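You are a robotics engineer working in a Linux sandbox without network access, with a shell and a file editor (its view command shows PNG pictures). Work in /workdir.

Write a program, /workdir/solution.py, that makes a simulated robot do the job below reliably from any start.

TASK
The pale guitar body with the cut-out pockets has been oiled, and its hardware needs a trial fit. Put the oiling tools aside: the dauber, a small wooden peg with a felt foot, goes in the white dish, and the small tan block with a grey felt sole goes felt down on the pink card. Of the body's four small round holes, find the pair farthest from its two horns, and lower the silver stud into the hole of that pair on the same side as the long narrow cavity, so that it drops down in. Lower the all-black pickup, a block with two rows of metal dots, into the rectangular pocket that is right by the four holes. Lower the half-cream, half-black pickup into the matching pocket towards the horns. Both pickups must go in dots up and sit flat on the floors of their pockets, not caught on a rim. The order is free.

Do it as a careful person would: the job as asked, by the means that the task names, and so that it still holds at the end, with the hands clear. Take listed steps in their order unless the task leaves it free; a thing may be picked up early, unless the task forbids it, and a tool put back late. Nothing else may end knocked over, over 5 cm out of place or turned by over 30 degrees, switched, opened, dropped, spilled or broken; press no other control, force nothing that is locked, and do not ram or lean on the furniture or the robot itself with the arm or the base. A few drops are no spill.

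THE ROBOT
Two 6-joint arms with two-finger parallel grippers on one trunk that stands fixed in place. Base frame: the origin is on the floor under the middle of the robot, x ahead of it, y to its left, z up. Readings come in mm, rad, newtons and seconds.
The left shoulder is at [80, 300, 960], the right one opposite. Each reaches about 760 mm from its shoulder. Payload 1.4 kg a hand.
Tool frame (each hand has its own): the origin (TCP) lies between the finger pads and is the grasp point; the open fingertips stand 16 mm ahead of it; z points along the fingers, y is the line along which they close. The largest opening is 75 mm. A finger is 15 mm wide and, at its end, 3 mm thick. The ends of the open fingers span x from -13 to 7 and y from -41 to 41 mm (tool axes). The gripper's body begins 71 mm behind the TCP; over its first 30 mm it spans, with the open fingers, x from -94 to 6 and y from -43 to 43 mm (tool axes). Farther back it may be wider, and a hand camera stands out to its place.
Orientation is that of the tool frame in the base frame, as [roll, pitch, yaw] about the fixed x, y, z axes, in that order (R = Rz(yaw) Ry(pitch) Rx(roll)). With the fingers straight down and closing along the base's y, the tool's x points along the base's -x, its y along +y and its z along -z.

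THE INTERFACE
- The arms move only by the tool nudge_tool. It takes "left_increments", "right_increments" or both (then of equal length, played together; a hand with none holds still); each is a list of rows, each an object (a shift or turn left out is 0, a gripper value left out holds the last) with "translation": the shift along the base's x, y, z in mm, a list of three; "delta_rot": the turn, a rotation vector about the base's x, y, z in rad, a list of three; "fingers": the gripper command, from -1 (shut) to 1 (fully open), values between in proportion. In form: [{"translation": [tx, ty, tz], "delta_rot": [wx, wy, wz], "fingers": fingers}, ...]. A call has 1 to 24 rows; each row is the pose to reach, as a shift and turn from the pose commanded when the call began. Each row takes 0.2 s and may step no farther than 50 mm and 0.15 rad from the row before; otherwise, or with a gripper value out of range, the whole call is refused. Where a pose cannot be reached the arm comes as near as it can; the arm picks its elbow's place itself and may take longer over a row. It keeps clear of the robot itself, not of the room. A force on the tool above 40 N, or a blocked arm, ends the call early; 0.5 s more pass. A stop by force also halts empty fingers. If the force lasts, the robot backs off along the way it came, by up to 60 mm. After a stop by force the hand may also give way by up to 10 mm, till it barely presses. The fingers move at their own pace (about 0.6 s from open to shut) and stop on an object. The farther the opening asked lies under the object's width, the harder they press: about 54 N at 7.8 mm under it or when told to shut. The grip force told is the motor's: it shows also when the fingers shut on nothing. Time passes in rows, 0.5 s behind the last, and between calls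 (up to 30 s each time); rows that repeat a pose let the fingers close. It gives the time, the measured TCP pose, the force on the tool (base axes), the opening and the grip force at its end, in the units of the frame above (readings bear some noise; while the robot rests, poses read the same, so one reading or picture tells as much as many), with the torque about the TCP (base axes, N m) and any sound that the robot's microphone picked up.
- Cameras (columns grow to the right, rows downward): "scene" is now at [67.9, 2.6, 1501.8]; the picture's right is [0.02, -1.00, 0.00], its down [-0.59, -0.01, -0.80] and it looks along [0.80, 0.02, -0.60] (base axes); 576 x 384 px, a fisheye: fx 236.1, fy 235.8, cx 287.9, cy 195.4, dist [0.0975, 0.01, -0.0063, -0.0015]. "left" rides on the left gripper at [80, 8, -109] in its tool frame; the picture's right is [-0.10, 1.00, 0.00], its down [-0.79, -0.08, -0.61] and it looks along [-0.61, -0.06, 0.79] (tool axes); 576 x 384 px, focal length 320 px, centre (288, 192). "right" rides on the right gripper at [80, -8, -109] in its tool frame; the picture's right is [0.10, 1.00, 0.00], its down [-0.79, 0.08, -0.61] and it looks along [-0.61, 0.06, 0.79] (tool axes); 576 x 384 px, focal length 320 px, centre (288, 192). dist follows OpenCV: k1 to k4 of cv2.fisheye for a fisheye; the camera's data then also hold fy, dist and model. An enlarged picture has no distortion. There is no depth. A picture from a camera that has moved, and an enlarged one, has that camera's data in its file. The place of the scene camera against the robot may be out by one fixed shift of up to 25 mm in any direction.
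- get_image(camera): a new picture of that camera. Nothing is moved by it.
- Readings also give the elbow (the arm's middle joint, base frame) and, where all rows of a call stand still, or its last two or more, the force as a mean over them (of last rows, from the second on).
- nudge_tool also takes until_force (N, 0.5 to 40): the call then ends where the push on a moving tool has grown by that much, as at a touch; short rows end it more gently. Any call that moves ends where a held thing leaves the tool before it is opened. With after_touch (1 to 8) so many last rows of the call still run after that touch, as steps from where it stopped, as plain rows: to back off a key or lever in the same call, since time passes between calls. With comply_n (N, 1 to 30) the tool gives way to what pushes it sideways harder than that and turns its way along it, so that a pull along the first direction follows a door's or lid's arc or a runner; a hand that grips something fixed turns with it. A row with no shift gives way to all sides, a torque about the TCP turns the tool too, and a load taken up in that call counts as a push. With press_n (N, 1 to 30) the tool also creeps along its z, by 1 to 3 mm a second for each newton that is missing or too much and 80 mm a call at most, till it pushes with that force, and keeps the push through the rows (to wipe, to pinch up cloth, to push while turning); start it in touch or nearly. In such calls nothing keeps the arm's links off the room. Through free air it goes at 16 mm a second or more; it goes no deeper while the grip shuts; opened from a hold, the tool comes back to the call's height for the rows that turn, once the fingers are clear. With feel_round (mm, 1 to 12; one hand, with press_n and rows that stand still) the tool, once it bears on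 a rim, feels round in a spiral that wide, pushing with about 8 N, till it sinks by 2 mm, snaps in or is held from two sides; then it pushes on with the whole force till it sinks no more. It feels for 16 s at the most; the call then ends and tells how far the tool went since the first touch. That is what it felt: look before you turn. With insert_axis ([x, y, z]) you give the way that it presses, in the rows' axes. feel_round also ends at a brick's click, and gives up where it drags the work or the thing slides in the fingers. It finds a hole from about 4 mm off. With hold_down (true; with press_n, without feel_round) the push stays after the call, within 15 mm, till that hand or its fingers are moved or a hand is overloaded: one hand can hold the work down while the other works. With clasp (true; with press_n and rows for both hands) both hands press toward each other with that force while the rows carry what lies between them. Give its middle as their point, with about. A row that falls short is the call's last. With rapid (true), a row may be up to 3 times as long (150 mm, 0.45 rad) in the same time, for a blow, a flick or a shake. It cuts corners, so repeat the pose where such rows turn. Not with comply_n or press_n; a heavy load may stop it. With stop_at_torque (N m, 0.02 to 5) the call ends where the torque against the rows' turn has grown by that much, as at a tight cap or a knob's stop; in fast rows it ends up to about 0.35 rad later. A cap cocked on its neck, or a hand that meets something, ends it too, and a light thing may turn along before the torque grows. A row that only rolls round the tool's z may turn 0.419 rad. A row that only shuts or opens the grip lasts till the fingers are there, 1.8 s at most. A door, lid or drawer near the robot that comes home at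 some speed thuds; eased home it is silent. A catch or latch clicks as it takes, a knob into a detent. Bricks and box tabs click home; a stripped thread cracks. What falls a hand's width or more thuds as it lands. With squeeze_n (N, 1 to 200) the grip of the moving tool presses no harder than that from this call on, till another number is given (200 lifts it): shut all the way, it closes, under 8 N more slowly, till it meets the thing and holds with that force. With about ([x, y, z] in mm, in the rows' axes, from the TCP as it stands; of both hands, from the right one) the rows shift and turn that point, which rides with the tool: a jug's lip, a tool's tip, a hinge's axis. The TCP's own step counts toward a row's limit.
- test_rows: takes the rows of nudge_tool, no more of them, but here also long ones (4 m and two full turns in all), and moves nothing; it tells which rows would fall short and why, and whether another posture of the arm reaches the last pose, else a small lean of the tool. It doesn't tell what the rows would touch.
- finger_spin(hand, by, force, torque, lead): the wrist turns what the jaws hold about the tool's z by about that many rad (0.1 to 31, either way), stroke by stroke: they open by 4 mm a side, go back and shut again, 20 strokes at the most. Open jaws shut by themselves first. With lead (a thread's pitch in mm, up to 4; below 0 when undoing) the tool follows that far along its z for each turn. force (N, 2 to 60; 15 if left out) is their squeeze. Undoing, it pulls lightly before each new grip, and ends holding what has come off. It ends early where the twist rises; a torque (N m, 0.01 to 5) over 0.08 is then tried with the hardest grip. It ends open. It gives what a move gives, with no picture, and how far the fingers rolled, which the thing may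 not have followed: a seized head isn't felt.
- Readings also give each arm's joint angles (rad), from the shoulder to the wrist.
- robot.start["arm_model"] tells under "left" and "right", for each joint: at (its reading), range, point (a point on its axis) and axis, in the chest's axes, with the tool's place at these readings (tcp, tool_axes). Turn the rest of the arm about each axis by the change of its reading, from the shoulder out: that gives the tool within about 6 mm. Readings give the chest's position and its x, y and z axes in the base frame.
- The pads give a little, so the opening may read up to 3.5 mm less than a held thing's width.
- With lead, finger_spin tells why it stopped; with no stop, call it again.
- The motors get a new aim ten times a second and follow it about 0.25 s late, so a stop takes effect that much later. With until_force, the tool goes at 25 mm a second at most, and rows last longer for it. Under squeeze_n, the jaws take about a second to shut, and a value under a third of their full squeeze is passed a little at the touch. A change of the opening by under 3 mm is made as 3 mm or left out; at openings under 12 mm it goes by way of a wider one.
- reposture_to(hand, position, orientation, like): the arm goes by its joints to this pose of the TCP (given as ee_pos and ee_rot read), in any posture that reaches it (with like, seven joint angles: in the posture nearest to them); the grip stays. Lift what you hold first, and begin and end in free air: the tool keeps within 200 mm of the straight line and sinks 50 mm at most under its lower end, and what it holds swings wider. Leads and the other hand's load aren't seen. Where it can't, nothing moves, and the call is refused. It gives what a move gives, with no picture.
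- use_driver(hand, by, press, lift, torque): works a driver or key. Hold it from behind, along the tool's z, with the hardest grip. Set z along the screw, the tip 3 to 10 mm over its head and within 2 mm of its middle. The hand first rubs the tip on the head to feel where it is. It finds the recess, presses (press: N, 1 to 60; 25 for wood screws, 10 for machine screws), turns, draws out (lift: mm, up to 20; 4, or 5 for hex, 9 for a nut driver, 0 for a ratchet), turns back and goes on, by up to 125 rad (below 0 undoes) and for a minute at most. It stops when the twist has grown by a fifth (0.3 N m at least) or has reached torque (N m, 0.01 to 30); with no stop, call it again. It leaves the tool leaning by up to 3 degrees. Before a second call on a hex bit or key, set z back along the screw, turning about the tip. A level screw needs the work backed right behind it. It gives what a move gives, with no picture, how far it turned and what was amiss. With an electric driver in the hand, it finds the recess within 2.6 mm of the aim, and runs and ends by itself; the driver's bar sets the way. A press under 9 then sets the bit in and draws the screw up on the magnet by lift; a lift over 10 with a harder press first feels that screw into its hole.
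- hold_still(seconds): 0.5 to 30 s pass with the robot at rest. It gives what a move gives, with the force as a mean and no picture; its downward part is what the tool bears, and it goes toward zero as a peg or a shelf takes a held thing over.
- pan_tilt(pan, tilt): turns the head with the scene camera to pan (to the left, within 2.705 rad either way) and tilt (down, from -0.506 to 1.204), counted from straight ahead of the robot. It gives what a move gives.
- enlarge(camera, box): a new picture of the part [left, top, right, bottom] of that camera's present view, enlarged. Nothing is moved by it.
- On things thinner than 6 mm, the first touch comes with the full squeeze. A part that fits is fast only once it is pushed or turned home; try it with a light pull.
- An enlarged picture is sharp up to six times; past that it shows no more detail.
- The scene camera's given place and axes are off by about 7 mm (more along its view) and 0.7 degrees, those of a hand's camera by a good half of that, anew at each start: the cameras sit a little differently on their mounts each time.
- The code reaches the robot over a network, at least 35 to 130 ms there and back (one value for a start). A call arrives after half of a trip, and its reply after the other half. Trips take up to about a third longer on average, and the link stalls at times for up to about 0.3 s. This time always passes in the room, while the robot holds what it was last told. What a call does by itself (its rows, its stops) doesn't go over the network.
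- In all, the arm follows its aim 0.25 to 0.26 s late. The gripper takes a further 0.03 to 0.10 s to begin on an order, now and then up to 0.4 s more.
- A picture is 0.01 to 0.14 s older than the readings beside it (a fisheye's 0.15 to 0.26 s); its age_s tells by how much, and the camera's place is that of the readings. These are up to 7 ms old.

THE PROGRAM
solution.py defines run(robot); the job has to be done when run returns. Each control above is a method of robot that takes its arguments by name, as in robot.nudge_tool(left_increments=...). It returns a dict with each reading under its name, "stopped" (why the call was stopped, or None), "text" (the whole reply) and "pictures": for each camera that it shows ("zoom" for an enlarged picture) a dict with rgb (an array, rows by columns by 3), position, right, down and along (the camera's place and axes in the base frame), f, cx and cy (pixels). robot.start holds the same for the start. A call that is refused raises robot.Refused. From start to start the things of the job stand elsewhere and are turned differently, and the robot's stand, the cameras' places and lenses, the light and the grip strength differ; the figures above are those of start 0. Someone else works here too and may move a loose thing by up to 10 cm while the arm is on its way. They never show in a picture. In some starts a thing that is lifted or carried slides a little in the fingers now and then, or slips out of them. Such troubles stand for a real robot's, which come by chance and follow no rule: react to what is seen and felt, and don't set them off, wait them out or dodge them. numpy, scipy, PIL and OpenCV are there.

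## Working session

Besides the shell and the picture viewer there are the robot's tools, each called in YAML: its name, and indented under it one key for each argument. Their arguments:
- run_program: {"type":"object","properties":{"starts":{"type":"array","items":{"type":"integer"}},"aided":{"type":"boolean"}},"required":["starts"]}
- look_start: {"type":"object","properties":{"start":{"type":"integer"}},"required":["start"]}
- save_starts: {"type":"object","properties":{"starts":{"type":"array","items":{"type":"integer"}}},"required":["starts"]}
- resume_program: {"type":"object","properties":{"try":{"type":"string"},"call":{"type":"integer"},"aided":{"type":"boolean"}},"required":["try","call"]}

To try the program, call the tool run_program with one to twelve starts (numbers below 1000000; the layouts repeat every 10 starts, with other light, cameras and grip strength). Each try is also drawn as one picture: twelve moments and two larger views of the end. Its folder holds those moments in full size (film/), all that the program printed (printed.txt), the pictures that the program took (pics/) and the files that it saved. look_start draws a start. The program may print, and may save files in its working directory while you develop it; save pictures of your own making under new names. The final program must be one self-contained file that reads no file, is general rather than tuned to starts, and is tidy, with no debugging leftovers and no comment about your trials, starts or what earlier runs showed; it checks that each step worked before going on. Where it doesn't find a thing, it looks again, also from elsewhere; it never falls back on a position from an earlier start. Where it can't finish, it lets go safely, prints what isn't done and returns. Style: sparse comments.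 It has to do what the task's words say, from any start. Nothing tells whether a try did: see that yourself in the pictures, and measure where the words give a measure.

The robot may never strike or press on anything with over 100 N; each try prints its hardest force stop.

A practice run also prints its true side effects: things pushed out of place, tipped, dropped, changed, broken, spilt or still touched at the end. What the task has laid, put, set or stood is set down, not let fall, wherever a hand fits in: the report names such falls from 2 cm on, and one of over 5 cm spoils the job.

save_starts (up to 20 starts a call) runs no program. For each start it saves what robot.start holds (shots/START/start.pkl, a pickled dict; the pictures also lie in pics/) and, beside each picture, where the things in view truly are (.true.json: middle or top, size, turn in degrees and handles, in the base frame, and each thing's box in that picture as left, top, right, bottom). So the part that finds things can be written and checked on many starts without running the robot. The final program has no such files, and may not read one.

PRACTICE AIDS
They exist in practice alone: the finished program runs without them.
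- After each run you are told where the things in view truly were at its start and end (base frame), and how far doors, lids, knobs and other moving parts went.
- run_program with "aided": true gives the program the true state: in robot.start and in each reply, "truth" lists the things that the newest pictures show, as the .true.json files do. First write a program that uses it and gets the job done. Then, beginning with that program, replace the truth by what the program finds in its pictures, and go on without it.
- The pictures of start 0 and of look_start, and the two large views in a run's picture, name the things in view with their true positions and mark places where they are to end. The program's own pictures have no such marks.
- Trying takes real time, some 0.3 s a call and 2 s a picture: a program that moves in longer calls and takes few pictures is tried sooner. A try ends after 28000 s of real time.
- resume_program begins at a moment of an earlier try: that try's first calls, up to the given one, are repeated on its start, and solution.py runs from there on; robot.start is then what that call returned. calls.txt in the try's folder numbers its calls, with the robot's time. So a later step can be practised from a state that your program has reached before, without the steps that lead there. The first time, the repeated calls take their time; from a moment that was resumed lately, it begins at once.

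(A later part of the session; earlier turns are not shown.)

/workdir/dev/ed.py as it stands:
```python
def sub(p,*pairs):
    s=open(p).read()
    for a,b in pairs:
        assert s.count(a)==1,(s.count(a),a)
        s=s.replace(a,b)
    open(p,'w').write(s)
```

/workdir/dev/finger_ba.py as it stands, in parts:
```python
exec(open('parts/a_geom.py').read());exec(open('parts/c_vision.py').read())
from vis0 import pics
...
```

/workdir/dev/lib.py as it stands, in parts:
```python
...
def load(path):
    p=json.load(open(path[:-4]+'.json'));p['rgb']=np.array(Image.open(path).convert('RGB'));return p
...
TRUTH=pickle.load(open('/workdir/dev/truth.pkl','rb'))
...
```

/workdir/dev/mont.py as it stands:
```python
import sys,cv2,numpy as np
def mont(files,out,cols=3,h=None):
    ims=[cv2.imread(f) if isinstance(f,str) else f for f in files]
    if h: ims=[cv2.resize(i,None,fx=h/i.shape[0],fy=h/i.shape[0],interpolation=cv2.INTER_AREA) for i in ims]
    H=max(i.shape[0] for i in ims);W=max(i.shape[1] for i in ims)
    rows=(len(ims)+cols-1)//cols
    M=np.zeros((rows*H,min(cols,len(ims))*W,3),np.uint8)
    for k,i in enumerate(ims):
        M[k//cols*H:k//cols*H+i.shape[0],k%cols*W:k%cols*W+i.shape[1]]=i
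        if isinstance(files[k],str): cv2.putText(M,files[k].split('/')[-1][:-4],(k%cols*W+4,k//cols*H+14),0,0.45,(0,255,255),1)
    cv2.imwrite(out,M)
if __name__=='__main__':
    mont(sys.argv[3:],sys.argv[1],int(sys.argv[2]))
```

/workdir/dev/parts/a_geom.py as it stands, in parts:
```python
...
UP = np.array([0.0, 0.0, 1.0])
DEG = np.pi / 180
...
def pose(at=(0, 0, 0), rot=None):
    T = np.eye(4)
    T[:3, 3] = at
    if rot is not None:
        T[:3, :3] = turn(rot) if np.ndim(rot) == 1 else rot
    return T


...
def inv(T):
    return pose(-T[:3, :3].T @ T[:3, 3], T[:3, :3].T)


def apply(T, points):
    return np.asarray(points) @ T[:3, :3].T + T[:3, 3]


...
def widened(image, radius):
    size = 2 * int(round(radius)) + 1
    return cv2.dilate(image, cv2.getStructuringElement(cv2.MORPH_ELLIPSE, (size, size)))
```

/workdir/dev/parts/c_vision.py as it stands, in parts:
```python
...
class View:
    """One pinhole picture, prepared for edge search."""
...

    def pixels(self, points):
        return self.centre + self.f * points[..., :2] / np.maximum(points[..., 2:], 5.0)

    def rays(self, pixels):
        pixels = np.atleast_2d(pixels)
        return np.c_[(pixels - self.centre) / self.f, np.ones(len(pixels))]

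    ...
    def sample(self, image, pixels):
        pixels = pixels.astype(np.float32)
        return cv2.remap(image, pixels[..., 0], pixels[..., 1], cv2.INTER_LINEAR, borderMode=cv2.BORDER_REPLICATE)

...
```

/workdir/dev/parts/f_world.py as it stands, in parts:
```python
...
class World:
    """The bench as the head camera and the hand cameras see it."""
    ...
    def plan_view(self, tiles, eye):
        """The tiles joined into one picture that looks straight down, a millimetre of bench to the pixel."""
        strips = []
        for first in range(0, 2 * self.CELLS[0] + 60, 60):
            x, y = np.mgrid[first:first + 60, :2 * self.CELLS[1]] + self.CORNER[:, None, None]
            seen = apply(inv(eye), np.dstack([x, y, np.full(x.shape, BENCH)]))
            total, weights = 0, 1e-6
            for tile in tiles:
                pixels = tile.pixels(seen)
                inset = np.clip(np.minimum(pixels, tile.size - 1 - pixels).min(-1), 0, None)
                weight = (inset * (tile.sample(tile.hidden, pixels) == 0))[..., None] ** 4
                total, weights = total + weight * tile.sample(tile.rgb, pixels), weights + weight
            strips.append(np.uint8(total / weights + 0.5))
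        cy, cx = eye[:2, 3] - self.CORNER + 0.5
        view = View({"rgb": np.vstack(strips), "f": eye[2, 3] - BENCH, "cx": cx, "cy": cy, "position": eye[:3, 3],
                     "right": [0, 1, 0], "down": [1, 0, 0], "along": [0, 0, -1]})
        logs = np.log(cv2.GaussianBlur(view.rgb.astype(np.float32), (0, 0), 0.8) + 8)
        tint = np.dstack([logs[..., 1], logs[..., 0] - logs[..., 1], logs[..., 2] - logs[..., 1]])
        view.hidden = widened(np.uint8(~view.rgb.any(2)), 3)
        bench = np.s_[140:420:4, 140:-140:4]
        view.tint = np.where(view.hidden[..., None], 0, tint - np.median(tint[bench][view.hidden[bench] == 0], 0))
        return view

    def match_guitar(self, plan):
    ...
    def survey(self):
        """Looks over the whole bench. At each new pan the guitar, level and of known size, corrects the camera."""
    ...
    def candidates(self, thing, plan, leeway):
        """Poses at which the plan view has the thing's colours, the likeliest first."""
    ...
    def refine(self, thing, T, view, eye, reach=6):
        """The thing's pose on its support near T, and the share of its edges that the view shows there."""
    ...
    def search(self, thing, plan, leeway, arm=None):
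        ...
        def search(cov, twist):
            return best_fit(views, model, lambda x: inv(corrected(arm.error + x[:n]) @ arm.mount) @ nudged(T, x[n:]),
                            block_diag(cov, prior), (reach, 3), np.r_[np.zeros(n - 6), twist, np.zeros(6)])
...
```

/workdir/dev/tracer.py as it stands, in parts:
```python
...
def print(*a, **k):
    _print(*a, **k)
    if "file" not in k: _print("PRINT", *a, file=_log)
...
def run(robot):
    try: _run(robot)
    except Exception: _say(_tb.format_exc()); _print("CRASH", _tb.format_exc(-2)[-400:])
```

run_program:
  starts: [201,202,203,204,205,206,207,208]
  aided: true

```text
start 201: the program ran to its end; ended at 254 s after 169 calls; force stops 0; side effects: wax pad tipped; wax pad was dropped, not set down; picture: runs/056_start201/film.png
truly, at the start (base frame, mm): bridge stud middle [550.0, -250.0, 918.0], turned -90.0 degrees; lower tailpiece hole top [522.0, 28.0, 916.0], turned -15.0 degrees; felt oil dauber middle [564.0, -163.0, 943.0], turned -90.0 degrees; felt waxing block middle [530.0, 140.0, 958.0], turned -90.0 degrees; build card middle [460.0, 447.0, 901.0], turned 138.0 degrees; black pickup middle [567.0, 328.0, 910.0], turned -121.0 degrees; bridge pickup pocket top [563.0, -55.0, 924.0], turned -90.0 degrees; cream striped pickup middle [460.0, -270.0, 910.0], turned -90.0 degrees; neck pickup pocket top [564.0, -153.0, 924.0], turned -90.0 degrees; tool drawer middle [600.0, 370.0, 740.0], slid to 0.0 (shut 0.0, open 360.0); hardware drawer middle [600.0, -410.0, 740.0], slid to 0.0 (shut 0.0, open 360.0); guitar body middle [569.0, -56.0, 921.0], turned -90.0 degrees; drilled stud holder middle [705.0, -400.0, 911.0], turned -108.0 degrees; clamp drawer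 middle [600.0, -20.0, 740.0], slid to 0.0 (shut 0.0, open 360.0)
truly, at the end (base frame, mm): bridge stud middle [559.0, -53.0, 930.0], turned 144.0 degrees; lower tailpiece hole top [522.0, 28.0, 916.0], turned -15.0 degrees; felt oil dauber middle [596.0, -255.0, 912.0], turned -34.0 degrees; white oil dish middle [501.0, -419.0, 918.0], turned 48.0 degrees; felt waxing block middle [476.0, 304.0, 920.0], turned -58.0 degrees; build card middle [460.0, 447.0, 901.0], turned 138.0 degrees; black pickup middle [520.0, 176.0, 917.0], turned 8.0 degrees; bridge pickup pocket top [563.0, -55.0, 924.0], turned -90.0 degrees; cream striped pickup middle [485.0, -249.0, 910.0], turned -90.0 degrees; neck pickup pocket top [564.0, -153.0, 924.0], turned -90.0 degrees
truly, parts that move: tool drawer slides from 0 (shut) to 360 (open) mm: 0 at the start, 0 to 0 on the way, 0 at the end; hardware drawer slides from 0 (shut) to 360 (open) mm: 0 at the start, 0 to 0 on the way, 0 at the end; clamp drawer slides from 0 (shut) to 360 (open) mm: 0 at the start, 0 to 0 on the way, 0 at the end; maple board middle fret slides from 0 (shut) to 2 (open) mm: 0 at the start, 0 to 0 on the way, 0 at the end; bench scale tare button slides from 0 (shut) to 2 (open) mm: -0 at the start, -0 to -0 on the way, -0 at the end
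dauber ([596.0, -255.0, 912.0], 96); felt b ([476.0, 304.0, 920.0], 90); cream  ([485.0, -249.0, 910.0], 0); black  ([520.0, 176.0, 917.0], 90); stud ([559.0, -53.0, 930.0], 86);

start 202: the program ran to its end; ended at 218 s after 148 calls; force stops 0; side effects: wax pad was dropped, not set down; stud was dropped, not set down; picture: runs/056_start202/film.png
truly, at the start (base frame, mm): bridge stud middle [550.0, -250.0, 918.0], turned -90.0 degrees; lower tailpiece hole top [522.0, 28.0, 916.0], turned -15.0 degrees; felt oil dauber middle [564.0, -163.0, 943.0], turned -90.0 degrees; felt waxing block middle [530.0, 140.0, 958.0], turned -90.0 degrees; black pickup middle [474.0, 311.0, 910.0], turned -49.0 degrees; bridge pickup pocket top [563.0, -55.0, 924.0], turned -90.0 degrees; cream striped pickup middle [460.0, -270.0, 910.0], turned -90.0 degrees; neck pickup pocket top [564.0, -153.0, 924.0], turned -90.0 degrees; tool drawer middle [600.0, 370.0, 740.0], slid to 0.0 (shut 0.0, open 360.0); hardware drawer middle [600.0, -410.0, 740.0], slid to 0.0 (shut 0.0, open 360.0); guitar body middle [569.0, -56.0, 921.0], turned -90.0 degrees; drilled stud holder middle [705.0, -400.0, 911.0], turned -108.0 degrees; clamp drawer middle [600.0, -20.0, 740.0], slid to 0.0 (shut 0.0, open 360.0)
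truly, at the end (base frame, mm): bridge stud middle [517.0, -55.0, 914.0], turned 85.0 degrees; lower tailpiece hole top [522.0, 28.0, 916.0], turned -15.0 degrees; felt oil dauber middle [560.0, -184.0, 943.0], turned -90.0 degrees; white oil dish middle [538.0, -420.0, 918.0], turned -34.0 degrees; felt waxing block middle [559.0, 303.0, 916.0], turned -72.0 degrees; build card middle [542.0, 436.0, 901.0], turned -59.0 degrees; black pickup middle [539.0, 191.0, 910.0], turned -66.0 degrees; bridge pickup pocket top [563.0, -55.0, 924.0], turned -90.0 degrees; cream striped pickup middle [460.0, -270.0, 910.0], turned -90.0 degrees; neck pickup pocket top [564.0, -153.0, 924.0], turned -90.0 degrees; wooden mallet middle [712.0, 505.0, 930.0], turned 88.0 degrees
truly, parts that move: tool drawer slides from 0 (shut) to 360 (open) mm: 0 at the start, 0 to 0 on the way, 0 at the end; hardware drawer slides from 0 (shut) to 360 (open) mm: 0 at the start, 0 to 0 on the way, 0 at the end; clamp drawer slides from 0 (shut) to 360 (open) mm: 0 at the start, 0 to 0 on the way, 0 at the end; bench scale tare button slides from 0 (shut) to 2 (open) mm: -0 at the start, -0 to -0 on the way, -0 at the end
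dauber ([560.0, -184.0, 943.0], 0); felt b ([559.0, 303.0, 916.0], 0); black  ([539.0, 191.0, 910.0], 0); stud ([517.0, -55.0, 914.0], 86);

start 203: the program ran to its end; ended at 225 s after 158 calls; force stops 0; side effects: wax pad tipped; picture: runs/056_start203/film.png
truly, at the start (base frame, mm): bridge stud middle [600.0, -200.0, 918.0], turned -90.0 degrees; lower tailpiece hole top [572.0, 78.0, 916.0], turned -15.0 degrees; felt oil dauber middle [614.0, -113.0, 943.0], turned -90.0 degrees; white oil dish middle [636.0, -332.0, 918.0], turned 49.0 degrees; felt waxing block middle [580.0, 190.0, 958.0], turned -90.0 degrees; build card middle [488.0, 367.0, 901.0], turned -72.0 degrees; bridge pickup pocket top [613.0, -5.0, 924.0], turned -90.0 degrees; cream striped pickup middle [510.0, -220.0, 910.0], turned -90.0 degrees; neck pickup pocket top [614.0, -103.0, 924.0], turned -90.0 degrees; hardware drawer middle [650.0, -360.0, 740.0], slid to 0.0 (shut 0.0, open 360.0); tool drawer middle [650.0, 420.0, 740.0], slid to 0.0 (shut 0.0, open 360.0); guitar body middle [619.0, -6.0, 921.0], turned -90.0 degrees; drilled stud holder middle [755.0, -350.0, 911.0], turned -108.0 degrees; clamp drawer middle [650.0, 30.0, 740.0], slid to 0.0 (shut 0.0, open 360.0)
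truly, at the end (base frame, mm): bridge stud middle [596.0, -185.0, 918.0], turned -88.0 degrees; lower tailpiece hole top [572.0, 78.0, 916.0], turned -15.0 degrees; felt oil dauber middle [644.0, -236.0, 912.0], turned -177.0 degrees; white oil dish middle [636.0, -332.0, 918.0], turned 49.0 degrees; felt waxing block middle [555.0, 294.0, 916.0], turned 103.0 degrees; build card middle [484.0, 375.0, 901.0], turned -69.0 degrees; black pickup middle [629.0, 455.0, 910.0], turned 94.0 degrees; bridge pickup pocket top [613.0, -5.0, 924.0], turned -90.0 degrees; cream striped pickup middle [512.0, -220.0, 910.0], turned -91.0 degrees; neck pickup pocket top [614.0, -103.0, 924.0], turned -90.0 degrees
truly, parts that move: hardware drawer slides from 0 (shut) to 360 (open) mm: 0 at the start, 0 to 0 on the way, 0 at the end; tool drawer slides from 0 (shut) to 360 (open) mm: 0 at the start, 0 to 0 on the way, 0 at the end; clamp drawer slides from 0 (shut) to 360 (open) mm: 0 at the start, 0 to 0 on the way, 0 at the end; maple board middle fret slides from 0 (shut) to 2 (open) mm: 0 at the start, 0 to 0 on the way, 0 at the end; bench scale tare button slides from 0 (shut) to 2 (open) mm: -0 at the start, -0 to -0 on the way, -0 at the end
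dauber ([644.0, -236.0, 912.0], 96); felt b ([555.0, 294.0, 916.0], 180); cream  ([512.0, -220.0, 910.0], 0); stud ([596.0, -185.0, 918.0], 0);

start 204: the program ran to its end; ended at 92 s after 53 calls; force stops 0; side effects: none; picture: runs/056_start204/film.png
truly, at the start (base frame, mm): lower tailpiece hole top [572.0, 78.0, 916.0], turned -15.0 degrees; felt oil dauber middle [614.0, -113.0, 943.0], turned -90.0 degrees; felt waxing block middle [580.0, 190.0, 958.0], turned -90.0 degrees; build card middle [502.0, 415.0, 901.0], turned 172.0 degrees; black pickup middle [593.0, 260.0, 910.0], turned 95.0 degrees; bridge pickup pocket top [613.0, -5.0, 924.0], turned -90.0 degrees; cream striped pickup middle [510.0, -220.0, 910.0], turned -90.0 degrees; neck pickup pocket top [614.0, -103.0, 924.0], turned -90.0 degrees; hardware drawer middle [650.0, -360.0, 740.0], slid to 0.0 (shut 0.0, open 360.0); tool drawer middle [650.0, 420.0, 740.0], slid to 0.0 (shut 0.0, open 360.0); guitar body middle [619.0, -6.0, 921.0], turned -90.0 degrees; drilled stud holder middle [755.0, -350.0, 911.0], turned -108.0 degrees; clamp drawer middle [650.0, 30.0, 740.0], slid to 0.0 (shut 0.0, open 360.0)
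truly, at the end (base frame, mm): bridge stud middle [600.0, -200.0, 918.0], turned -90.0 degrees; lower tailpiece hole top [572.0, 78.0, 916.0], turned -15.0 degrees; felt oil dauber middle [614.0, -113.0, 943.0], turned -90.0 degrees; white oil dish middle [599.0, -400.0, 918.0], turned 128.0 degrees; felt waxing block middle [580.0, 190.0, 958.0], turned -90.0 degrees; build card middle [502.0, 415.0, 901.0], turned 172.0 degrees; black pickup middle [593.0, 260.0, 910.0], turned 95.0 degrees; bridge pickup pocket top [613.0, -5.0, 924.0], turned -90.0 degrees; cream striped pickup middle [510.0, -220.0, 910.0], turned -90.0 degrees; neck pickup pocket top [614.0, -103.0, 924.0], turned -90.0 degrees
truly, parts that move: hardware drawer slides from 0 (shut) to 360 (open) mm: 0 at the start, 0 to 0 on the way, 0 at the end; tool drawer slides from 0 (shut) to 360 (open) mm: 0 at the start, 0 to 0 on the way, 0 at the end; clamp drawer slides from 0 (shut) to 360 (open) mm: 0 at the start, 0 to 0 on the way, 0 at the end
CRASH Traceback (most recent call last):
  File "solution.py", line 1130, in goal
    return raised(holder.T, 2 if holder is self.card else 3.5)
  File "solution.py", line 55, in raised
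    return pose(T[:3, 3] + height * UP, T[:3, :3])
                ~^^^^^^^
TypeError: 'NoneType' object is not subscriptable

start 205: the program ran to its end; ended at 214 s after 143 calls; force stops 0; side effects: wax pad was dropped, not set down; picture: runs/056_start205/film.png
truly, at the start (base frame, mm): bridge stud middle [550.0, -250.0, 918.0], turned -90.0 degrees; lower tailpiece hole top [522.0, 28.0, 916.0], turned -15.0 degrees; felt oil dauber middle [564.0, -163.0, 943.0], turned -90.0 degrees; white oil dish middle [591.0, -431.0, 918.0], turned -80.0 degrees; felt waxing block middle [530.0, 140.0, 958.0], turned -90.0 degrees; build card middle [439.0, 428.0, 901.0], turned 177.0 degrees; black pickup middle [468.0, 315.0, 910.0], turned 127.0 degrees; bridge pickup pocket top [563.0, -55.0, 924.0], turned -90.0 degrees; cream striped pickup middle [460.0, -270.0, 910.0], turned -90.0 degrees; neck pickup pocket top [564.0, -153.0, 924.0], turned -90.0 degrees; tool drawer middle [600.0, 370.0, 740.0], slid to 0.0 (shut 0.0, open 360.0); hardware drawer middle [600.0, -410.0, 740.0], slid to 0.0 (shut 0.0, open 360.0); guitar body middle [569.0, -56.0, 921.0], turned -90.0 degrees; drilled stud holder middle [705.0, -400.0, 911.0], turned -108.0 degrees; clamp drawer middle [600.0, -20.0, 740.0], slid to 0.0 (shut 0.0, open 360.0)
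truly, at the end (base frame, mm): bridge stud middle [553.0, -213.0, 929.0], turned -86.0 degrees; lower tailpiece hole top [522.0, 28.0, 916.0], turned -15.0 degrees; felt oil dauber middle [572.0, -186.0, 943.0], turned -92.0 degrees; white oil dish middle [591.0, -431.0, 918.0], turned -80.0 degrees; felt waxing block middle [532.0, 250.0, 916.0], turned -74.0 degrees; build card middle [439.0, 428.0, 901.0], turned 177.0 degrees; black pickup middle [482.0, 226.0, 910.0], turned 28.0 degrees; bridge pickup pocket top [563.0, -55.0, 924.0], turned -90.0 degrees; cream striped pickup middle [460.0, -270.0, 910.0], turned -90.0 degrees; neck pickup pocket top [564.0, -153.0, 924.0], turned -90.0 degrees
truly, parts that move: tool drawer slides from 0 (shut) to 360 (open) mm: 0 at the start, 0 to 0 on the way, 0 at the end; hardware drawer slides from 0 (shut) to 360 (open) mm: 0 at the start, 0 to 0 on the way, 0 at the end; clamp drawer slides from 0 (shut) to 360 (open) mm: 0 at the start, 0 to 0 on the way, 0 at the end; bench scale tare button slides from 0 (shut) to 2 (open) mm: -0 at the start, -0 to -0 on the way, -0 at the end
dauber ([572.0, -186.0, 943.0], 0); felt b ([521.0, 241.0, 916.0], 0); black  ([482.0, 226.0, 910.0], 180); stud ([553.0, -213.0, 929.0], 0);

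start 206: the program ran to its end; ended at 251 s after 176 calls; force stops 0; side effects: wax pad was dropped, not set down; picture: runs/056_start206/film.png
truly, at the start (base frame, mm): bridge stud middle [600.0, -300.0, 918.0], turned -90.0 degrees; lower tailpiece hole top [572.0, -22.0, 916.0], turned -15.0 degrees; felt oil dauber middle [614.0, -213.0, 943.0], turned -90.0 degrees; felt waxing block middle [580.0, 90.0, 958.0], turned -90.0 degrees; build card middle [633.0, 349.0, 901.0], turned 88.0 degrees; black pickup middle [686.0, 230.0, 910.0], turned -19.0 degrees; bridge pickup pocket top [613.0, -105.0, 924.0], turned -90.0 degrees; neck pickup pocket top [614.0, -203.0, 924.0], turned -90.0 degrees; tool drawer middle [650.0, 320.0, 740.0], slid to 0.0 (shut 0.0, open 360.0); hardware drawer middle [650.0, -460.0, 740.0], slid to 0.0 (shut 0.0, open 360.0); guitar body middle [619.0, -106.0, 921.0], turned -90.0 degrees; clamp drawer middle [650.0, -70.0, 740.0], slid to 0.0 (shut 0.0, open 360.0); drilled stud holder middle [755.0, -450.0, 911.0], turned -108.0 degrees; wooden mallet middle [762.0, 455.0, 930.0], turned 88.0 degrees
truly, at the end (base frame, mm): bridge stud middle [646.0, -238.0, 947.0], turned -90.0 degrees; lower tailpiece hole top [572.0, -22.0, 916.0], turned -15.0 degrees; felt oil dauber middle [630.0, -296.0, 932.0], turned -109.0 degrees; white oil dish middle [636.0, -383.0, 918.0], turned -77.0 degrees; felt waxing block middle [603.0, 164.0, 916.0], turned -90.0 degrees; build card middle [633.0, 349.0, 901.0], turned 88.0 degrees; black pickup middle [650.0, 221.0, 910.0], turned -3.0 degrees; bridge pickup pocket top [613.0, -105.0, 924.0], turned -90.0 degrees; cream striped pickup middle [579.0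, -246.0, 952.0], turned -89.0 degrees; neck pickup pocket top [614.0, -203.0, 924.0], turned -90.0 degrees
truly, parts that move: tool drawer slides from 0 (shut) to 360 (open) mm: 0 at the start, 0 to 0 on the way, 0 at the end; hardware drawer slides from 0 (shut) to 360 (open) mm: 0 at the start, 0 to 0 on the way, 0 at the end; clamp drawer slides from 0 (shut) to 360 (open) mm: 0 at the start, 0 to 0 on the way, 0 at the end; bench scale tare button slides from 0 (shut) to 2 (open) mm: -0 at the start, -0 to -0 on the way, -0 at the end
dauber ([630.0, -296.0, 932.0], 0); felt b ([603.0, 164.0, 916.0], 0); cream  ([579.0, -246.0, 952.0], 0); black  ([650.0, 221.0, 910.0], 0); stud ([646.0, -238.0, 947.0], 83);

start 207: the program ran to its end; ended at 210 s after 141 calls; force stops 0; side effects: none; picture: runs/056_start207/film.png
truly, at the start (base frame, mm): bridge stud middle [550.0, -250.0, 918.0], turned -90.0 degrees; lower tailpiece hole top [522.0, 28.0, 916.0], turned -15.0 degrees; felt oil dauber middle [564.0, -163.0, 943.0], turned -90.0 degrees; white oil dish middle [497.0, -395.0, 918.0], turned -118.0 degrees; felt waxing block middle [530.0, 140.0, 958.0], turned -90.0 degrees; build card middle [482.0, 449.0, 901.0], turned 67.0 degrees; black pickup middle [612.0, 243.0, 910.0], turned 103.0 degrees; bridge pickup pocket top [563.0, -55.0, 924.0], turned -90.0 degrees; cream striped pickup middle [460.0, -270.0, 910.0], turned -90.0 degrees; neck pickup pocket top [564.0, -153.0, 924.0], turned -90.0 degrees; tool drawer middle [600.0, 370.0, 740.0], slid to 0.0 (shut 0.0, open 360.0); hardware drawer middle [600.0, -410.0, 740.0], slid to 0.0 (shut 0.0, open 360.0); guitar body middle [569.0, -56.0, 921.0], turned -90.0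 degrees; drilled stud holder middle [705.0, -400.0, 911.0], turned -108.0 degrees; clamp drawer middle [600.0, -20.0, 740.0], slid to 0.0 (shut 0.0, open 360.0)
truly, at the end (base frame, mm): lower tailpiece hole top [522.0, 28.0, 916.0], turned -15.0 degrees; felt oil dauber middle [589.0, -152.0, 939.0], turned -54.0 degrees; white oil dish middle [497.0, -395.0, 918.0], turned -118.0 degrees; felt waxing block middle [536.0, 70.0, 958.0], turned -96.0 degrees; build card middle [482.0, 449.0, 901.0], turned 67.0 degrees; black pickup middle [521.0, 215.0, 910.0], turned -113.0 degrees; bridge pickup pocket top [563.0, -55.0, 924.0], turned -90.0 degrees; cream striped pickup middle [552.0, -313.0, 910.0], turned -75.0 degrees; neck pickup pocket top [564.0, -153.0, 924.0], turned -90.0 degrees
truly, parts that move: tool drawer slides from 0 (shut) to 360 (open) mm: 0 at the start, 0 to 0 on the way, 0 at the end; hardware drawer slides from 0 (shut) to 360 (open) mm: 0 at the start, 0 to 0 on the way, 0 at the end; clamp drawer slides from 0 (shut) to 360 (open) mm: 0 at the start, 0 to 0 on the way, 0 at the end
dauber ([589.0, -152.0, 939.0], 60); cream  ([552.0, -313.0, 910.0], 0); black  ([521.0, 215.0, 910.0], 180);

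start 208: the program ran to its end; ended at 219 s after 146 calls; force stops 0; side effects: wax pad tipped; wax pad was dropped, not set down; picture: runs/056_start208/film.png
truly, at the start (base frame, mm): bridge stud middle [550.0, -200.0, 918.0], turned -90.0 degrees; lower tailpiece hole top [522.0, 78.0, 916.0], turned -15.0 degrees; felt oil dauber middle [564.0, -113.0, 943.0], turned -90.0 degrees; felt waxing block middle [530.0, 190.0, 958.0], turned -90.0 degrees; build card middle [447.0, 302.0, 901.0], turned 76.0 degrees; black pickup middle [559.0, 351.0, 910.0], turned 31.0 degrees; bridge pickup pocket top [563.0, -5.0, 924.0], turned -90.0 degrees; cream striped pickup middle [460.0, -220.0, 910.0], turned -90.0 degrees; neck pickup pocket top [564.0, -103.0, 924.0], turned -90.0 degrees; hardware drawer middle [600.0, -360.0, 740.0], slid to 0.0 (shut 0.0, open 360.0); tool drawer middle [600.0, 420.0, 740.0], slid to 0.0 (shut 0.0, open 360.0); guitar body middle [569.0, -6.0, 921.0], turned -90.0 degrees; drilled stud holder middle [705.0, -350.0, 911.0], turned -108.0 degrees; clamp drawer middle [600.0, 30.0, 740.0], slid to 0.0 (shut 0.0, open 360.0)
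truly, at the end (base frame, mm): bridge stud middle [538.0, -8.0, 923.0], turned -103.0 degrees; lower tailpiece hole top [522.0, 78.0, 916.0], turned -15.0 degrees; felt oil dauber middle [564.0, -116.0, 943.0], turned -90.0 degrees; white oil dish middle [584.0, -450.0, 918.0], turned 3.0 degrees; felt waxing block middle [554.0, 305.0, 916.0], turned 40.0 degrees; build card middle [447.0, 302.0, 901.0], turned 76.0 degrees; black pickup middle [544.0, 382.0, 917.0], turned 125.0 degrees; bridge pickup pocket top [563.0, -5.0, 924.0], turned -90.0 degrees; cream striped pickup middle [460.0, -220.0, 910.0], turned -90.0 degrees; neck pickup pocket top [564.0, -103.0, 924.0], turned -90.0 degrees; wooden mallet middle [712.0, 555.0, 930.0], turned 88.0 degrees
truly, parts that move: hardware drawer slides from 0 (shut) to 360 (open) mm: 0 at the start, 0 to 0 on the way, 0 at the end; tool drawer slides from 0 (shut) to 360 (open) mm: 0 at the start, 0 to 0 on the way, 0 at the end; clamp drawer slides from 0 (shut) to 360 (open) mm: 0 at the start, 0 to 0 on the way, 0 at the end; bench scale tare button slides from 0 (shut) to 2 (open) mm: -0 at the start, -0 to -0 on the way, -0 at the end; rosewood board middle fret slides from 0 (shut) to 2 (open) mm: 0 at the start, 0 to 0 on the way, 0 at the end
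dauber ([564.0, -116.0, 943.0], 0); felt b ([549.0, 299.0, 927.0], 154); black  ([544.0, 382.0, 917.0], 90); stud ([538.0, -8.0, 923.0], 48);
```

```bash
cd /workdir/runs/056_start204; grep -v "send" trace.txt | cut -c1-170 | head -30; cd pics; python3 /workdir/dev/mont.py /workdir/dev/v.png 3 009_zoom.png 011_zoom.png 008_scene.png
```

```text
survey #1 share 0.95 hits 1316 moved(cam) [ -0.1  -0.3 -33.4] [ 0.  -0.4 -0.6] [627.5 -16.  942. ] 
inspect dauber #2 share 0.77 hits 125 moved(cam) [ 0.1 -0.3  0.3] [-0.  0. -0.] [  -7.  -105.9  -31. ] yaw -0.7 lean 0.0
inspect felt block #3 share 0.98 hits 204 moved(cam) [-0.  -0.2  0.2] [-0.  -0.4 -0.4] [-35.5 197.8  -0. ] yaw 89.1 lean 0.0
inspect cream and black pickup #4 share 0.28 hits 78 moved(cam) [-0.2 -0.3  0.3] [-0.  -0.3 -0.4] [ -3.8 -97.  -18. ] yaw 0.9 lean 0.0
inspect cream and black pickup #5 share 0.36 hits 80 moved(cam) [-0.7  0.1 -0.1] [0.  0.3 0.3] [ 277.2 -315.8  -42. ] yaw -104.8 lean 0.0
inspect black pickup #6 share 0.33 hits 113 moved(cam) [-5.  -3.9  3.8] [-0.  -0.6 -0.6] [  0.1   6.2 -18. ] yaw 1.4 lean 0.0
inspect stud #7 share 0.22 hits 9 moved(cam) [ 0.2  7.1 -6.9] [ 0. -0.  0.] [-56.9  84.3 -26. ] yaw -0.0 lean 0.0
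inspect stud #8 share 0.36 hits 29 moved(cam) [-2.4 -0.3  0.3] [-0. -0.  0.] [-292.7  337.3  -42. ] yaw -0.7 lean 0.0
inspect stud #9 share 0.51 hits 30 moved(cam) [-0.  -0.3  0.3] [-0. -0.  0.] [228.7 573.4 -42. ] yaw -0.7 lean 0.0
inspect stud #10 share 0.36 hits 29 moved(cam) [ 1.1  0.6 -0.6] [-0. -0.  0.] [-231.2  336.   -42. ] yaw -0.7 lean 0.0
inspect stud #11 share 0.26 hits 20 moved(cam) [ 4.8  1.9 -1.9] [ 0. -0.  0.] [-230.1  381.   -42. ] yaw -0.7 lean 0.0
inspect stud #12 share 0.37 hits 31 moved(cam) [-1.3  0.9 -0.9] [-0.  0. -0.] [-238.4 -264.2  -42. ] yaw -0.7 lean 0.0
inspect pink card #13 share 1.00 hits 283 moved(cam) [-0.3 -0.2  0.2] [-0.  -0.  -0.1] [-111.6  423.5  -42. ] yaw 171.6 lean 0.0
survey #14 share 0.98 hits 1297 moved(cam) [ -3.3  -2.3 -32.9] [ 0.   0.2 -0.2] [627.5 -16.  942. ] 
inspect cream and black pickup #15 share 0.25 hits 63 moved(cam) [ 0.1 -2.4  2.3] [0.  0.1 0.1] [ -1.  -96.3 -18. ] yaw 0.3 lean 0.0
inspect cream and black pickup #16 share 0.95 hits 268 moved(cam) [ 0.4 -0.2  0.2] [-0. -0. -0.] [-111.3 -212.   -42. ] yaw -0.3 lean 0.0
inspect black pickup #17 share 0.25 hits 75 moved(cam) [ 2.1  3.2 -3.1] [-0.  -0.8 -0.8] [ -9.   -1.9 -18. ] yaw 1.6 lean 0.0
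inspect stud #18 share 0.25 hits 10 moved(cam) [-4.2  6.6 -6.3] [ 0.  0. -0.] [-56.9  85.8 -26. ] yaw -0.0 lean 0.0
inspect stud #19 share 0.96 hits 71 moved(cam) [ 0.2 -0.4  0.4] [-0.  0. -0.] [ -21.7 -192.8  -42. ] yaw -0.7 lean 0.0
survey #20 share 0.97 hits 1289 moved(cam) [  3.5   0.1 -32.8] [ 0.   0.1 -0.1] [627.5 -16.  942. ] 
inspect black pickup #21 share 0.26 hits 77 moved(cam) [-6.5 -2.8  2.8] [-0.  -0.6 -0.6] [  0.3   6.2 -18. ] yaw 1.3 lean 0.0
inspect black pickup #22 share 0.90 hits 221 moved(cam) [-0.2 -0.1  0.1] [-0.  0.  0.] [-23.  266.9 -42. ] yaw 4.0 lean 0.0
  guitar True #23 share 0.98 hits 625 moved(cam) [  2.7 -26.   -9.7] [ 3.8 -2.7 -0.4] tool [-152.3   71.   117.9] head -28.9 tilt 31.3 roll 0.7
calibrated left [-2.9  3.4  1.1] [ -5.9 -12.8   1. ] [-0.3 -0.6 -0.4] [-1.1 -1.1 -1.5] 
  guitar True #24 share 0.99 hits 716 moved(cam) [19.  13.  -1.2] [-2.6  2.1  0.2] tool [-142.6  -82.6  107.1] head 24.2 tilt 25.3 roll -1.3
calibrated right [-3.8  4.   4.4] [ 7.7 -2.1 -0.4] [-0.1 -0.2  0.3] [0.6 0.9 0.8] 
choose dauber 'NoneType' object is not subscriptable
Traceback (most recent call last):
  File "solution.py", line 1619, in run
    try: _run(robot)
```

View /workdir/dev/v.png

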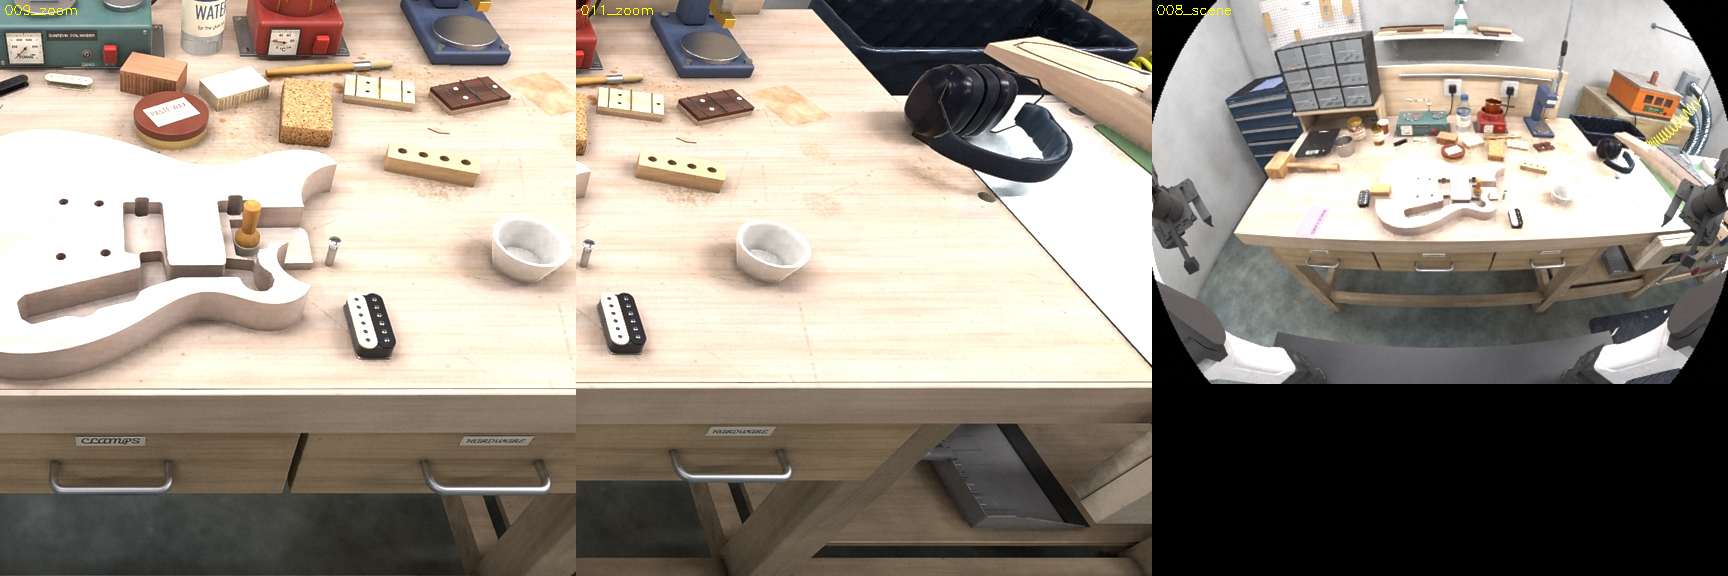

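```bash
cd /workdir/dev; cat > t33.py <<'E'
from lib import *
import types,multiprocessing as mp
cv2.setNumThreads(1)
def first(run):
    s=int(run.split('start')[1])%10
    Z=sorted(glob.glob(f'/workdir/runs/{run}/pics/*_zoom.png'))[:4]
    w=World(None);tiles=[View(load(f)) for f in Z]
    w.take_tiles=lambda:tiles
    w.survey()
    return w,s,tiles
N={"dauber":"felt oil dauber","felt block":"felt waxing block","cream and black pickup":"cream striped pickup","black pickup":"black pickup","stud":"bridge stud","white dish":"white oil dish","pink card":"build card"}
def true_pose(w,s,th):
    t=TRUTH[s][N[th.name]];off=w.guitar[:2,3]-TRUTH[s]['guitar body']['centre'][:2]
    yaw=t['yaw']+(90 if 'pickup' in th.name else 0)
    return pose(np.r_[t['centre'][:2]+off,t['foot_top_z'][0]],yaw*DEG*UP)
def one(run):
    try: w,s,tiles=first(run)
    except Exception as e: return None
    p=w.plan;out={}
    for th in w.things:
        T=true_pose(w,s,th)
        for pts,tint,wt in th.probes:
            if wt>0:
                px=p.pixels(apply(inv(p.told)@T,pts))[None]
                out[th.name[:5]+tint]=(np.median(p.sample(p.tint,px)[0],0),np.median(p.sample(p.rgb,px)[0],0))
    b=p.rgb[140:420:4,140:-140:4][p.hidden[140:420:4,140:-140:4]==0]
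    return run,np.median(b,0),out,b[::5]
if __name__=='__main__':
    runs={}
    for d in sorted(os.listdir('/workdir/runs')):
        if int(d[:3])>=36 and len(glob.glob(f'/workdir/runs/{d}/pics/*_zoom.png'))>4: runs.setdefault(d.split('start')[1],d)
    with mp.Pool(2) as P: R=[r for r in P.map(one,list(runs.values())) if r]
    pickle.dump(R,open('tints.pkl','wb'))
    R.sort(key=lambda r:r[1][1])
    print(len(R),list(R[0][2]))
    for r in R[:3]+R[len(R)//2:len(R)//2+2]+R[-9:]:
        print(r[0][4:],r[1],*[str(r[2][k][0]) for k in ('whitewhite','felt tan','daubeorange','blackblack','stud steel')])
E
time python3 t33.py
```

```text
80 ['daubeorange', 'felt tan', 'creamblack', 'creamcream', 'blackblack', 'studsteel', 'studchrome', 'whitewhite', 'pink pink']Traceback (most recent call last):
  File "/workdir/dev/t33.py", line 37, in <module>
    print(r[0][4:],r[1],*[str(r[2][k][0]) for k in ('whitewhite','felt tan','daubeorange','blackblack','stud steel')])
                              ~~~~^^^
KeyError: 'stud steel'

real	2m7.479s
user	3m49.221s
sys	0m3.293s
```

```bash
cd /workdir/dev; python3 - <<'E'
import pickle,numpy as np
np.set_printoptions(precision=2,suppress=True,linewidth=220,floatmode='fixed')
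R=pickle.load(open('tints.pkl','rb'));R.sort(key=lambda r:r[1][1])
for r in R[:2]+R[40:42]+R[-7:]:
    print(r[0][9:],r[1].astype(int),*[str(r[2][k][0]) for k in ('whitewhite','felt tan','blackblack','studsteel','pink pink')])
for r in R[40:41]+R[-3:]:
    b=r[3].astype(float);L=np.log(b+8);t=np.c_[L[:,0]-L[:,1],L[:,2]-L[:,1]]
    print(r[0],[ (int(np.percentile(b[:,1],q)),np.median(t[(b[:,1]>=np.percentile(b[:,1],q-4))&(b[:,1]<=np.percentile(b[:,1],q+4))],0)) for q in (10,18,26,50,70)])
E
```

```text
83 [157 148 145] [-0.13 -0.09  0.06] [-0.10  0.10 -0.24] [-0.71 -0.07  0.09] [-0.47 -0.01  0.01] [-0.12  0.31  0.24]
55 [169 154 139] [-0.08 -0.09  0.06] [-0.11  0.10 -0.26] [-0.73 -0.10  0.10] [-0.45 -0.00  0.00] [-0.14  0.31  0.25]
208 [199 181 169] [-0.12 -0.09  0.06] [-0.07  0.09 -0.24] [-0.54 -0.09  0.09] [-0.48 -0.01 -0.00] [-0.08  0.28  0.24]
67 [207 182 165] [-0.07 -0.09  0.06] [-0.06  0.09 -0.25] [-0.84 -0.10  0.11] [-0.47 -0.01  0.01] [-0.11  0.28  0.25]
90 [226 208 187] [-0.12 -0.09  0.06] [-0.08  0.09 -0.23] [-0.56 -0.10  0.11] [-0.49 -0.01  0.00] [-0.13  0.25  0.24]
88 [237 213 196] [-0.09 -0.08  0.06] [-0.05  0.09 -0.22] [-0.56 -0.09  0.10] [-0.45 -0.00  0.00] [-0.08  0.15  0.22]
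64 [242 217 199] [-0.18 -0.09  0.06] [-0.05  0.09 -0.21] [-0.59 -0.08  0.09] [-0.44 -0.00 -0.00] [-0.08  0.14  0.23]
71 [241 217 192] [-0.11 -0.08  0.06] [-0.10  0.10 -0.23] [-0.73 -0.09  0.10] [-0.45 -0.00 -0.00] [-0.14  0.20  0.24]
36 [230 219 218] [-0.12 -0.09  0.06] [-0.08  0.09 -0.22] [-0.89 -0.06  0.08] [-0.48 -0.01  0.00] [-0.10  0.20  0.22]
76 [234 222 214] [-0.14 -0.08  0.06] [-0.09  0.10 -0.22] [-0.87 -0.07  0.09] [-0.58 -0.00  0.00] [-0.09  0.18  0.22]
204 [254 247 225] [-0.14  0.00  0.06] [-0.09  0.09 -0.23] [-0.75 -0.00  0.10] [-0.44  0.09 -0.00] [-0.13  0.13  0.24]
056_start208 [(108, array([ 0.10, -0.07])), (149, array([ 0.09, -0.07])), (167, array([ 0.10, -0.08])), (181, array([ 0.09, -0.07])), (191, array([ 0.08, -0.07]))]
038_start36 [(128, array([ 0.05, -0.01])), (183, array([ 0.04, -0.01])), (201, array([ 0.06, -0.01])), (220, array([ 0.04, -0.01])), (227, array([ 0.03, -0.00]))]
043_start76 [(120, array([ 0.06, -0.04])), (173, array([ 0.05, -0.03])), (198, array([ 0.05, -0.03])), (222, array([ 0.05, -0.04])), (229, array([ 0.04, -0.03]))]
056_start204 [(153, array([ 0.14, -0.10])), (210, array([ 0.13, -0.09])), (228, array([ 0.10, -0.10])), (247, array([ 0.03, -0.10])), (253, array([ 0.00, -0.08]))]
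```

```bash
cd /workdir/dev; python3 - <<'E'
from ed import sub
sub('parts/f_world.py',('''        logs = np.log(cv2.GaussianBlur(view.rgb.astype(np.float32), (0, 0), 0.8) + 8)
        tint = np.dstack([logs[..., 1], logs[..., 0] - logs[..., 1], logs[..., 2] - logs[..., 1]])
        view.hidden = widened(np.uint8(~view.rgb.any(2)), 3)
        bench = np.s_[140:420:4, 140:-140:4]
        view.tint = np.where(view.hidden[..., None], 0, tint - np.median(tint[bench][view.hidden[bench] == 0], 0))
        return view
''','''        view.hidden = widened(np.uint8(~view.rgb.any(2)), 3)
        view.measure_tints(np.s_[140:420:4, 140:-140:4])
        return view
'''))
sub('parts/c_vision.py',('''    def pixels(self, points):
        return self.centre''','''    def measure_tints(self, bench):
        """Colours against those of the bench, which fills most of this slice of the picture."""
        logs = np.log(cv2.GaussianBlur(self.rgb.astype(np.float32), (0, 0), 0.8) + 8)
        clipped = logs > np.log(258)
        shown = self.hidden[bench] == 0
        hues = (logs - logs[..., 1:2])[bench][shown & ~clipped[bench].any(2)]
        logs -= np.median(hues, 0) + np.median(logs[bench][shown][:, 1])
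        red, green, blue = cv2.split(np.where(clipped, logs.max(2, keepdims=True), logs))
        self.tint = np.where(self.hidden[..., None], 0, np.dstack([green, red - green, blue - green]))

    def pixels(self, points):
        return self.centre'''))
E
grep -n "rays" parts/*.py | head; cat > t34.py <<'E'
from t33 import *
def chk(a):
    run,gain=a
    s=int(run.split('start')[1])%10
    Z=sorted(glob.glob(f'/workdir/runs/{run}/pics/*_zoom.png'))[:4]
    P=[load(f) for f in Z]
    for p in P: p['rgb']=np.clip(p['rgb']*gain,0,255).astype(np.uint8)
    w=World(None);tiles=[View(p) for p in P];w.take_tiles=lambda:tiles
    try: w.survey()
    except Failed: return run+' no guitar'
    G=[]
    w.confirm=lambda th,guesses,least,arm=None:G.append(guesses)
    line=f'{run} x{gain} {np.median(w.plan.rgb[140:420:4,140:-140:4].reshape(-1,3),0).astype(int)}:'
    for th in w.things:
        w.search(th,w.plan,1);T=true_pose(w,s,th)
        k=[i for i,g in enumerate(G[-1]) if np.linalg.norm((g-T)[:3,3])<10]
        line+=' %s %s/%d'%(th.name[:5],k[0] if k else 'MISS',len(G[-1]))
        th.T=T
    return line
if __name__=='__main__':
    A=[('056_start204',1),('056_start204',1.08),('043_start76',1),('043_start76',1.17),('041_start64',1),('041_start64',1.2),('042_start71',1.15),('038_start36',1.15),('048_start83',1),('048_start88',1.25),('048_start90',1.2),('053_start95',1)]
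    with mp.Pool(2) as P:
        for l in P.imap(chk,A): print(l)
E
time python3 t34.py
```

```text
parts/c_vision.py:32:    def rays(self, pixels):
parts/f_world.py:52:            rays = at[:, None] + unit(eye - at)[:, None] * np.arange(5.0, 120, 4)[:, None]
parts/f_world.py:53:            seen = (self.ground(rays) < rays[..., 2] + 1).all(1) & (points[:, :2] @ unit(inv(T)[:2, 3]) > -depth)
parts/f_world.py:55:                wall = np.abs(np.linalg.norm(rays[..., :2] - self.dish.T[:2, 3], axis=2) - 35) < 3
parts/f_world.py:56:                seen &= ~(wall & (rays[..., 2] < BENCH + DISH_HEIGHT)).any(1)
056_start204 x1 [254 247 225]: daube 0/3 felt  1/6 cream 0/1 black 0/1 stud 0/1 white 0/1 pink  0/2
056_start204 x1.08 [255 255 242]: daube 0/2 felt  0/4 cream 0/1 black 0/1 stud 0/2 white 0/1 pink  0/2
043_start76 x1 [234 222 214]: daube 0/3 felt  0/1 cream 0/1 black 0/1 stud 0/1 white 0/2 pink  0/1
043_start76 x1.17 [255 255 249]: daube 0/3 felt  0/1 cream 0/1 black 0/1 stud 0/1 white 0/2 pink  0/1
041_start64 x1 [242 217 199]: daube 0/3 felt  0/1 cream 0/1 black 0/1 stud 0/1 white 0/1 pink  0/3
041_start64 x1.2 [255 255 238]: daube 0/3 felt  2/6 cream 0/1 black 0/1 stud 0/1 white 0/1 pink  0/2
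042_start71 x1.15 [255 249 220]: daube 0/3 felt  0/1 cream 0/1 black 0/1 stud 0/1 white 0/2 pink  0/3
038_start36 x1.15 [255 251 250]: daube 0/2 felt  0/2 cream 0/1 black 0/1 stud 0/1 white 0/2 pink  0/2
048_start83 x1 [157 148 145]: daube 0/3 felt  0/1 cream 0/1 black 0/1 stud 0/1 white 0/2 pink  0/3
048_start88 x1.25 [255 255 245]: daube 0/2 felt  MISS/3 cream 0/1 black 0/1 stud 0/1 white 0/1 pink  0/2
048_start90 x1.2 [255 248 224]: daube 0/3 felt  0/2 cream 0/1 black 0/1 stud 0/1 white 0/3 pink  0/2
053_start95 x1 [209 193 180]: daube 0/4 felt  0/1 cream 0/1 black 0/1 stud 0/1 white 0/1 pink  0/2
real	2m0.091s
user	3m37.703s
sys	0m0.984s
```

```bash
cd /workdir/dev; python3 - <<'E'
from ed import sub
sub('parts/c_vision.py',('''    def rays(self, pixels):
        pixels = np.atleast_2d(pixels)
        return np.c_[(pixels - self.centre) / self.f, np.ones(len(pixels))]

''',''))
E
cat > t35.py <<'E'
from t33 import *
def chk(a):
    run,gain=a
    s=int(run.split('start')[1])%10
    Z=sorted(glob.glob(f'/workdir/runs/{run}/pics/*_zoom.png'))[:4]
    P=[load(f) for f in Z]
    for p in P: p['rgb']=np.clip(p['rgb']*gain,0,255).astype(np.uint8)
    w=World(None);tiles=[View(p) for p in P];w.take_tiles=lambda:tiles
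    w.survey();th=w.things[1];T0=true_pose(w,s,th);L=[]
    for m,T in w.candidates(th,w.plan,1):
        T,sh=w.refine(th,T,w.plan,w.plan.told)
        L.append((m+2*sh,m,sh,(T-T0)[:3,3].round()))
    return run+'\n'+'\n'.join('  %.2f %.2f %.2f %s'%l for l in sorted(L,key=lambda l:-l[0])[:5]),w.plan.rgb[...,::-1][::-1,::-1][:480,250:1250]
if __name__=='__main__':
    A=[('056_start204',1),('041_start64',1.2),('048_start88',1.25),('041_start64',1)]
    with mp.Pool(2) as P: R=P.map(chk,A)
    for r in R: print(r[0])
    mont([np.ascontiguousarray(R[0][1])],'v.png',1)
E
python3 t35.py
```

```text
056_start204
  1.70 0.51 0.59 [ 304. -412.  -42.]
  1.56 0.46 0.55 [-4.  1. -0.]
  1.52 0.43 0.55 [ 244. -399.  -42.]
  1.51 0.37 0.57 [ 244. -400.  -42.]
  1.50 0.43 0.53 [ 304. -410.  -42.]
041_start64
  1.86 0.41 0.72 [ 242. -410.  -42.]
  1.75 0.38 0.69 [ 244. -400.  -42.]
  1.72 0.50 0.61 [-4.  1.  0.]
  1.60 0.51 0.55 [ 230. -395.  -42.]
  1.60 0.45 0.57 [ 310. -407.  -42.]
048_start88
  1.76 0.46 0.65 [ 236. -414.  -42.]
  1.73 0.36 0.69 [ 306. -414.  -42.]
  1.52 0.47 0.52 [166. 236. -42.]
  1.45 0.41 0.52 [ 229. -401.  -42.]
  1.40 0.45 0.48 [ 301. -414.  -42.]
041_start64
  2.51 0.96 0.77 [-1.  1. -0.]
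  2.04 0.84 0.60 [-2.  1.  0.]
  1.98 0.60 0.69 [ 309. -410.  -42.]
  1.84 0.73 0.55 [ 273. -405.  -42.]
  1.81 0.65 0.58 [ 302. -409.  -42.]
```

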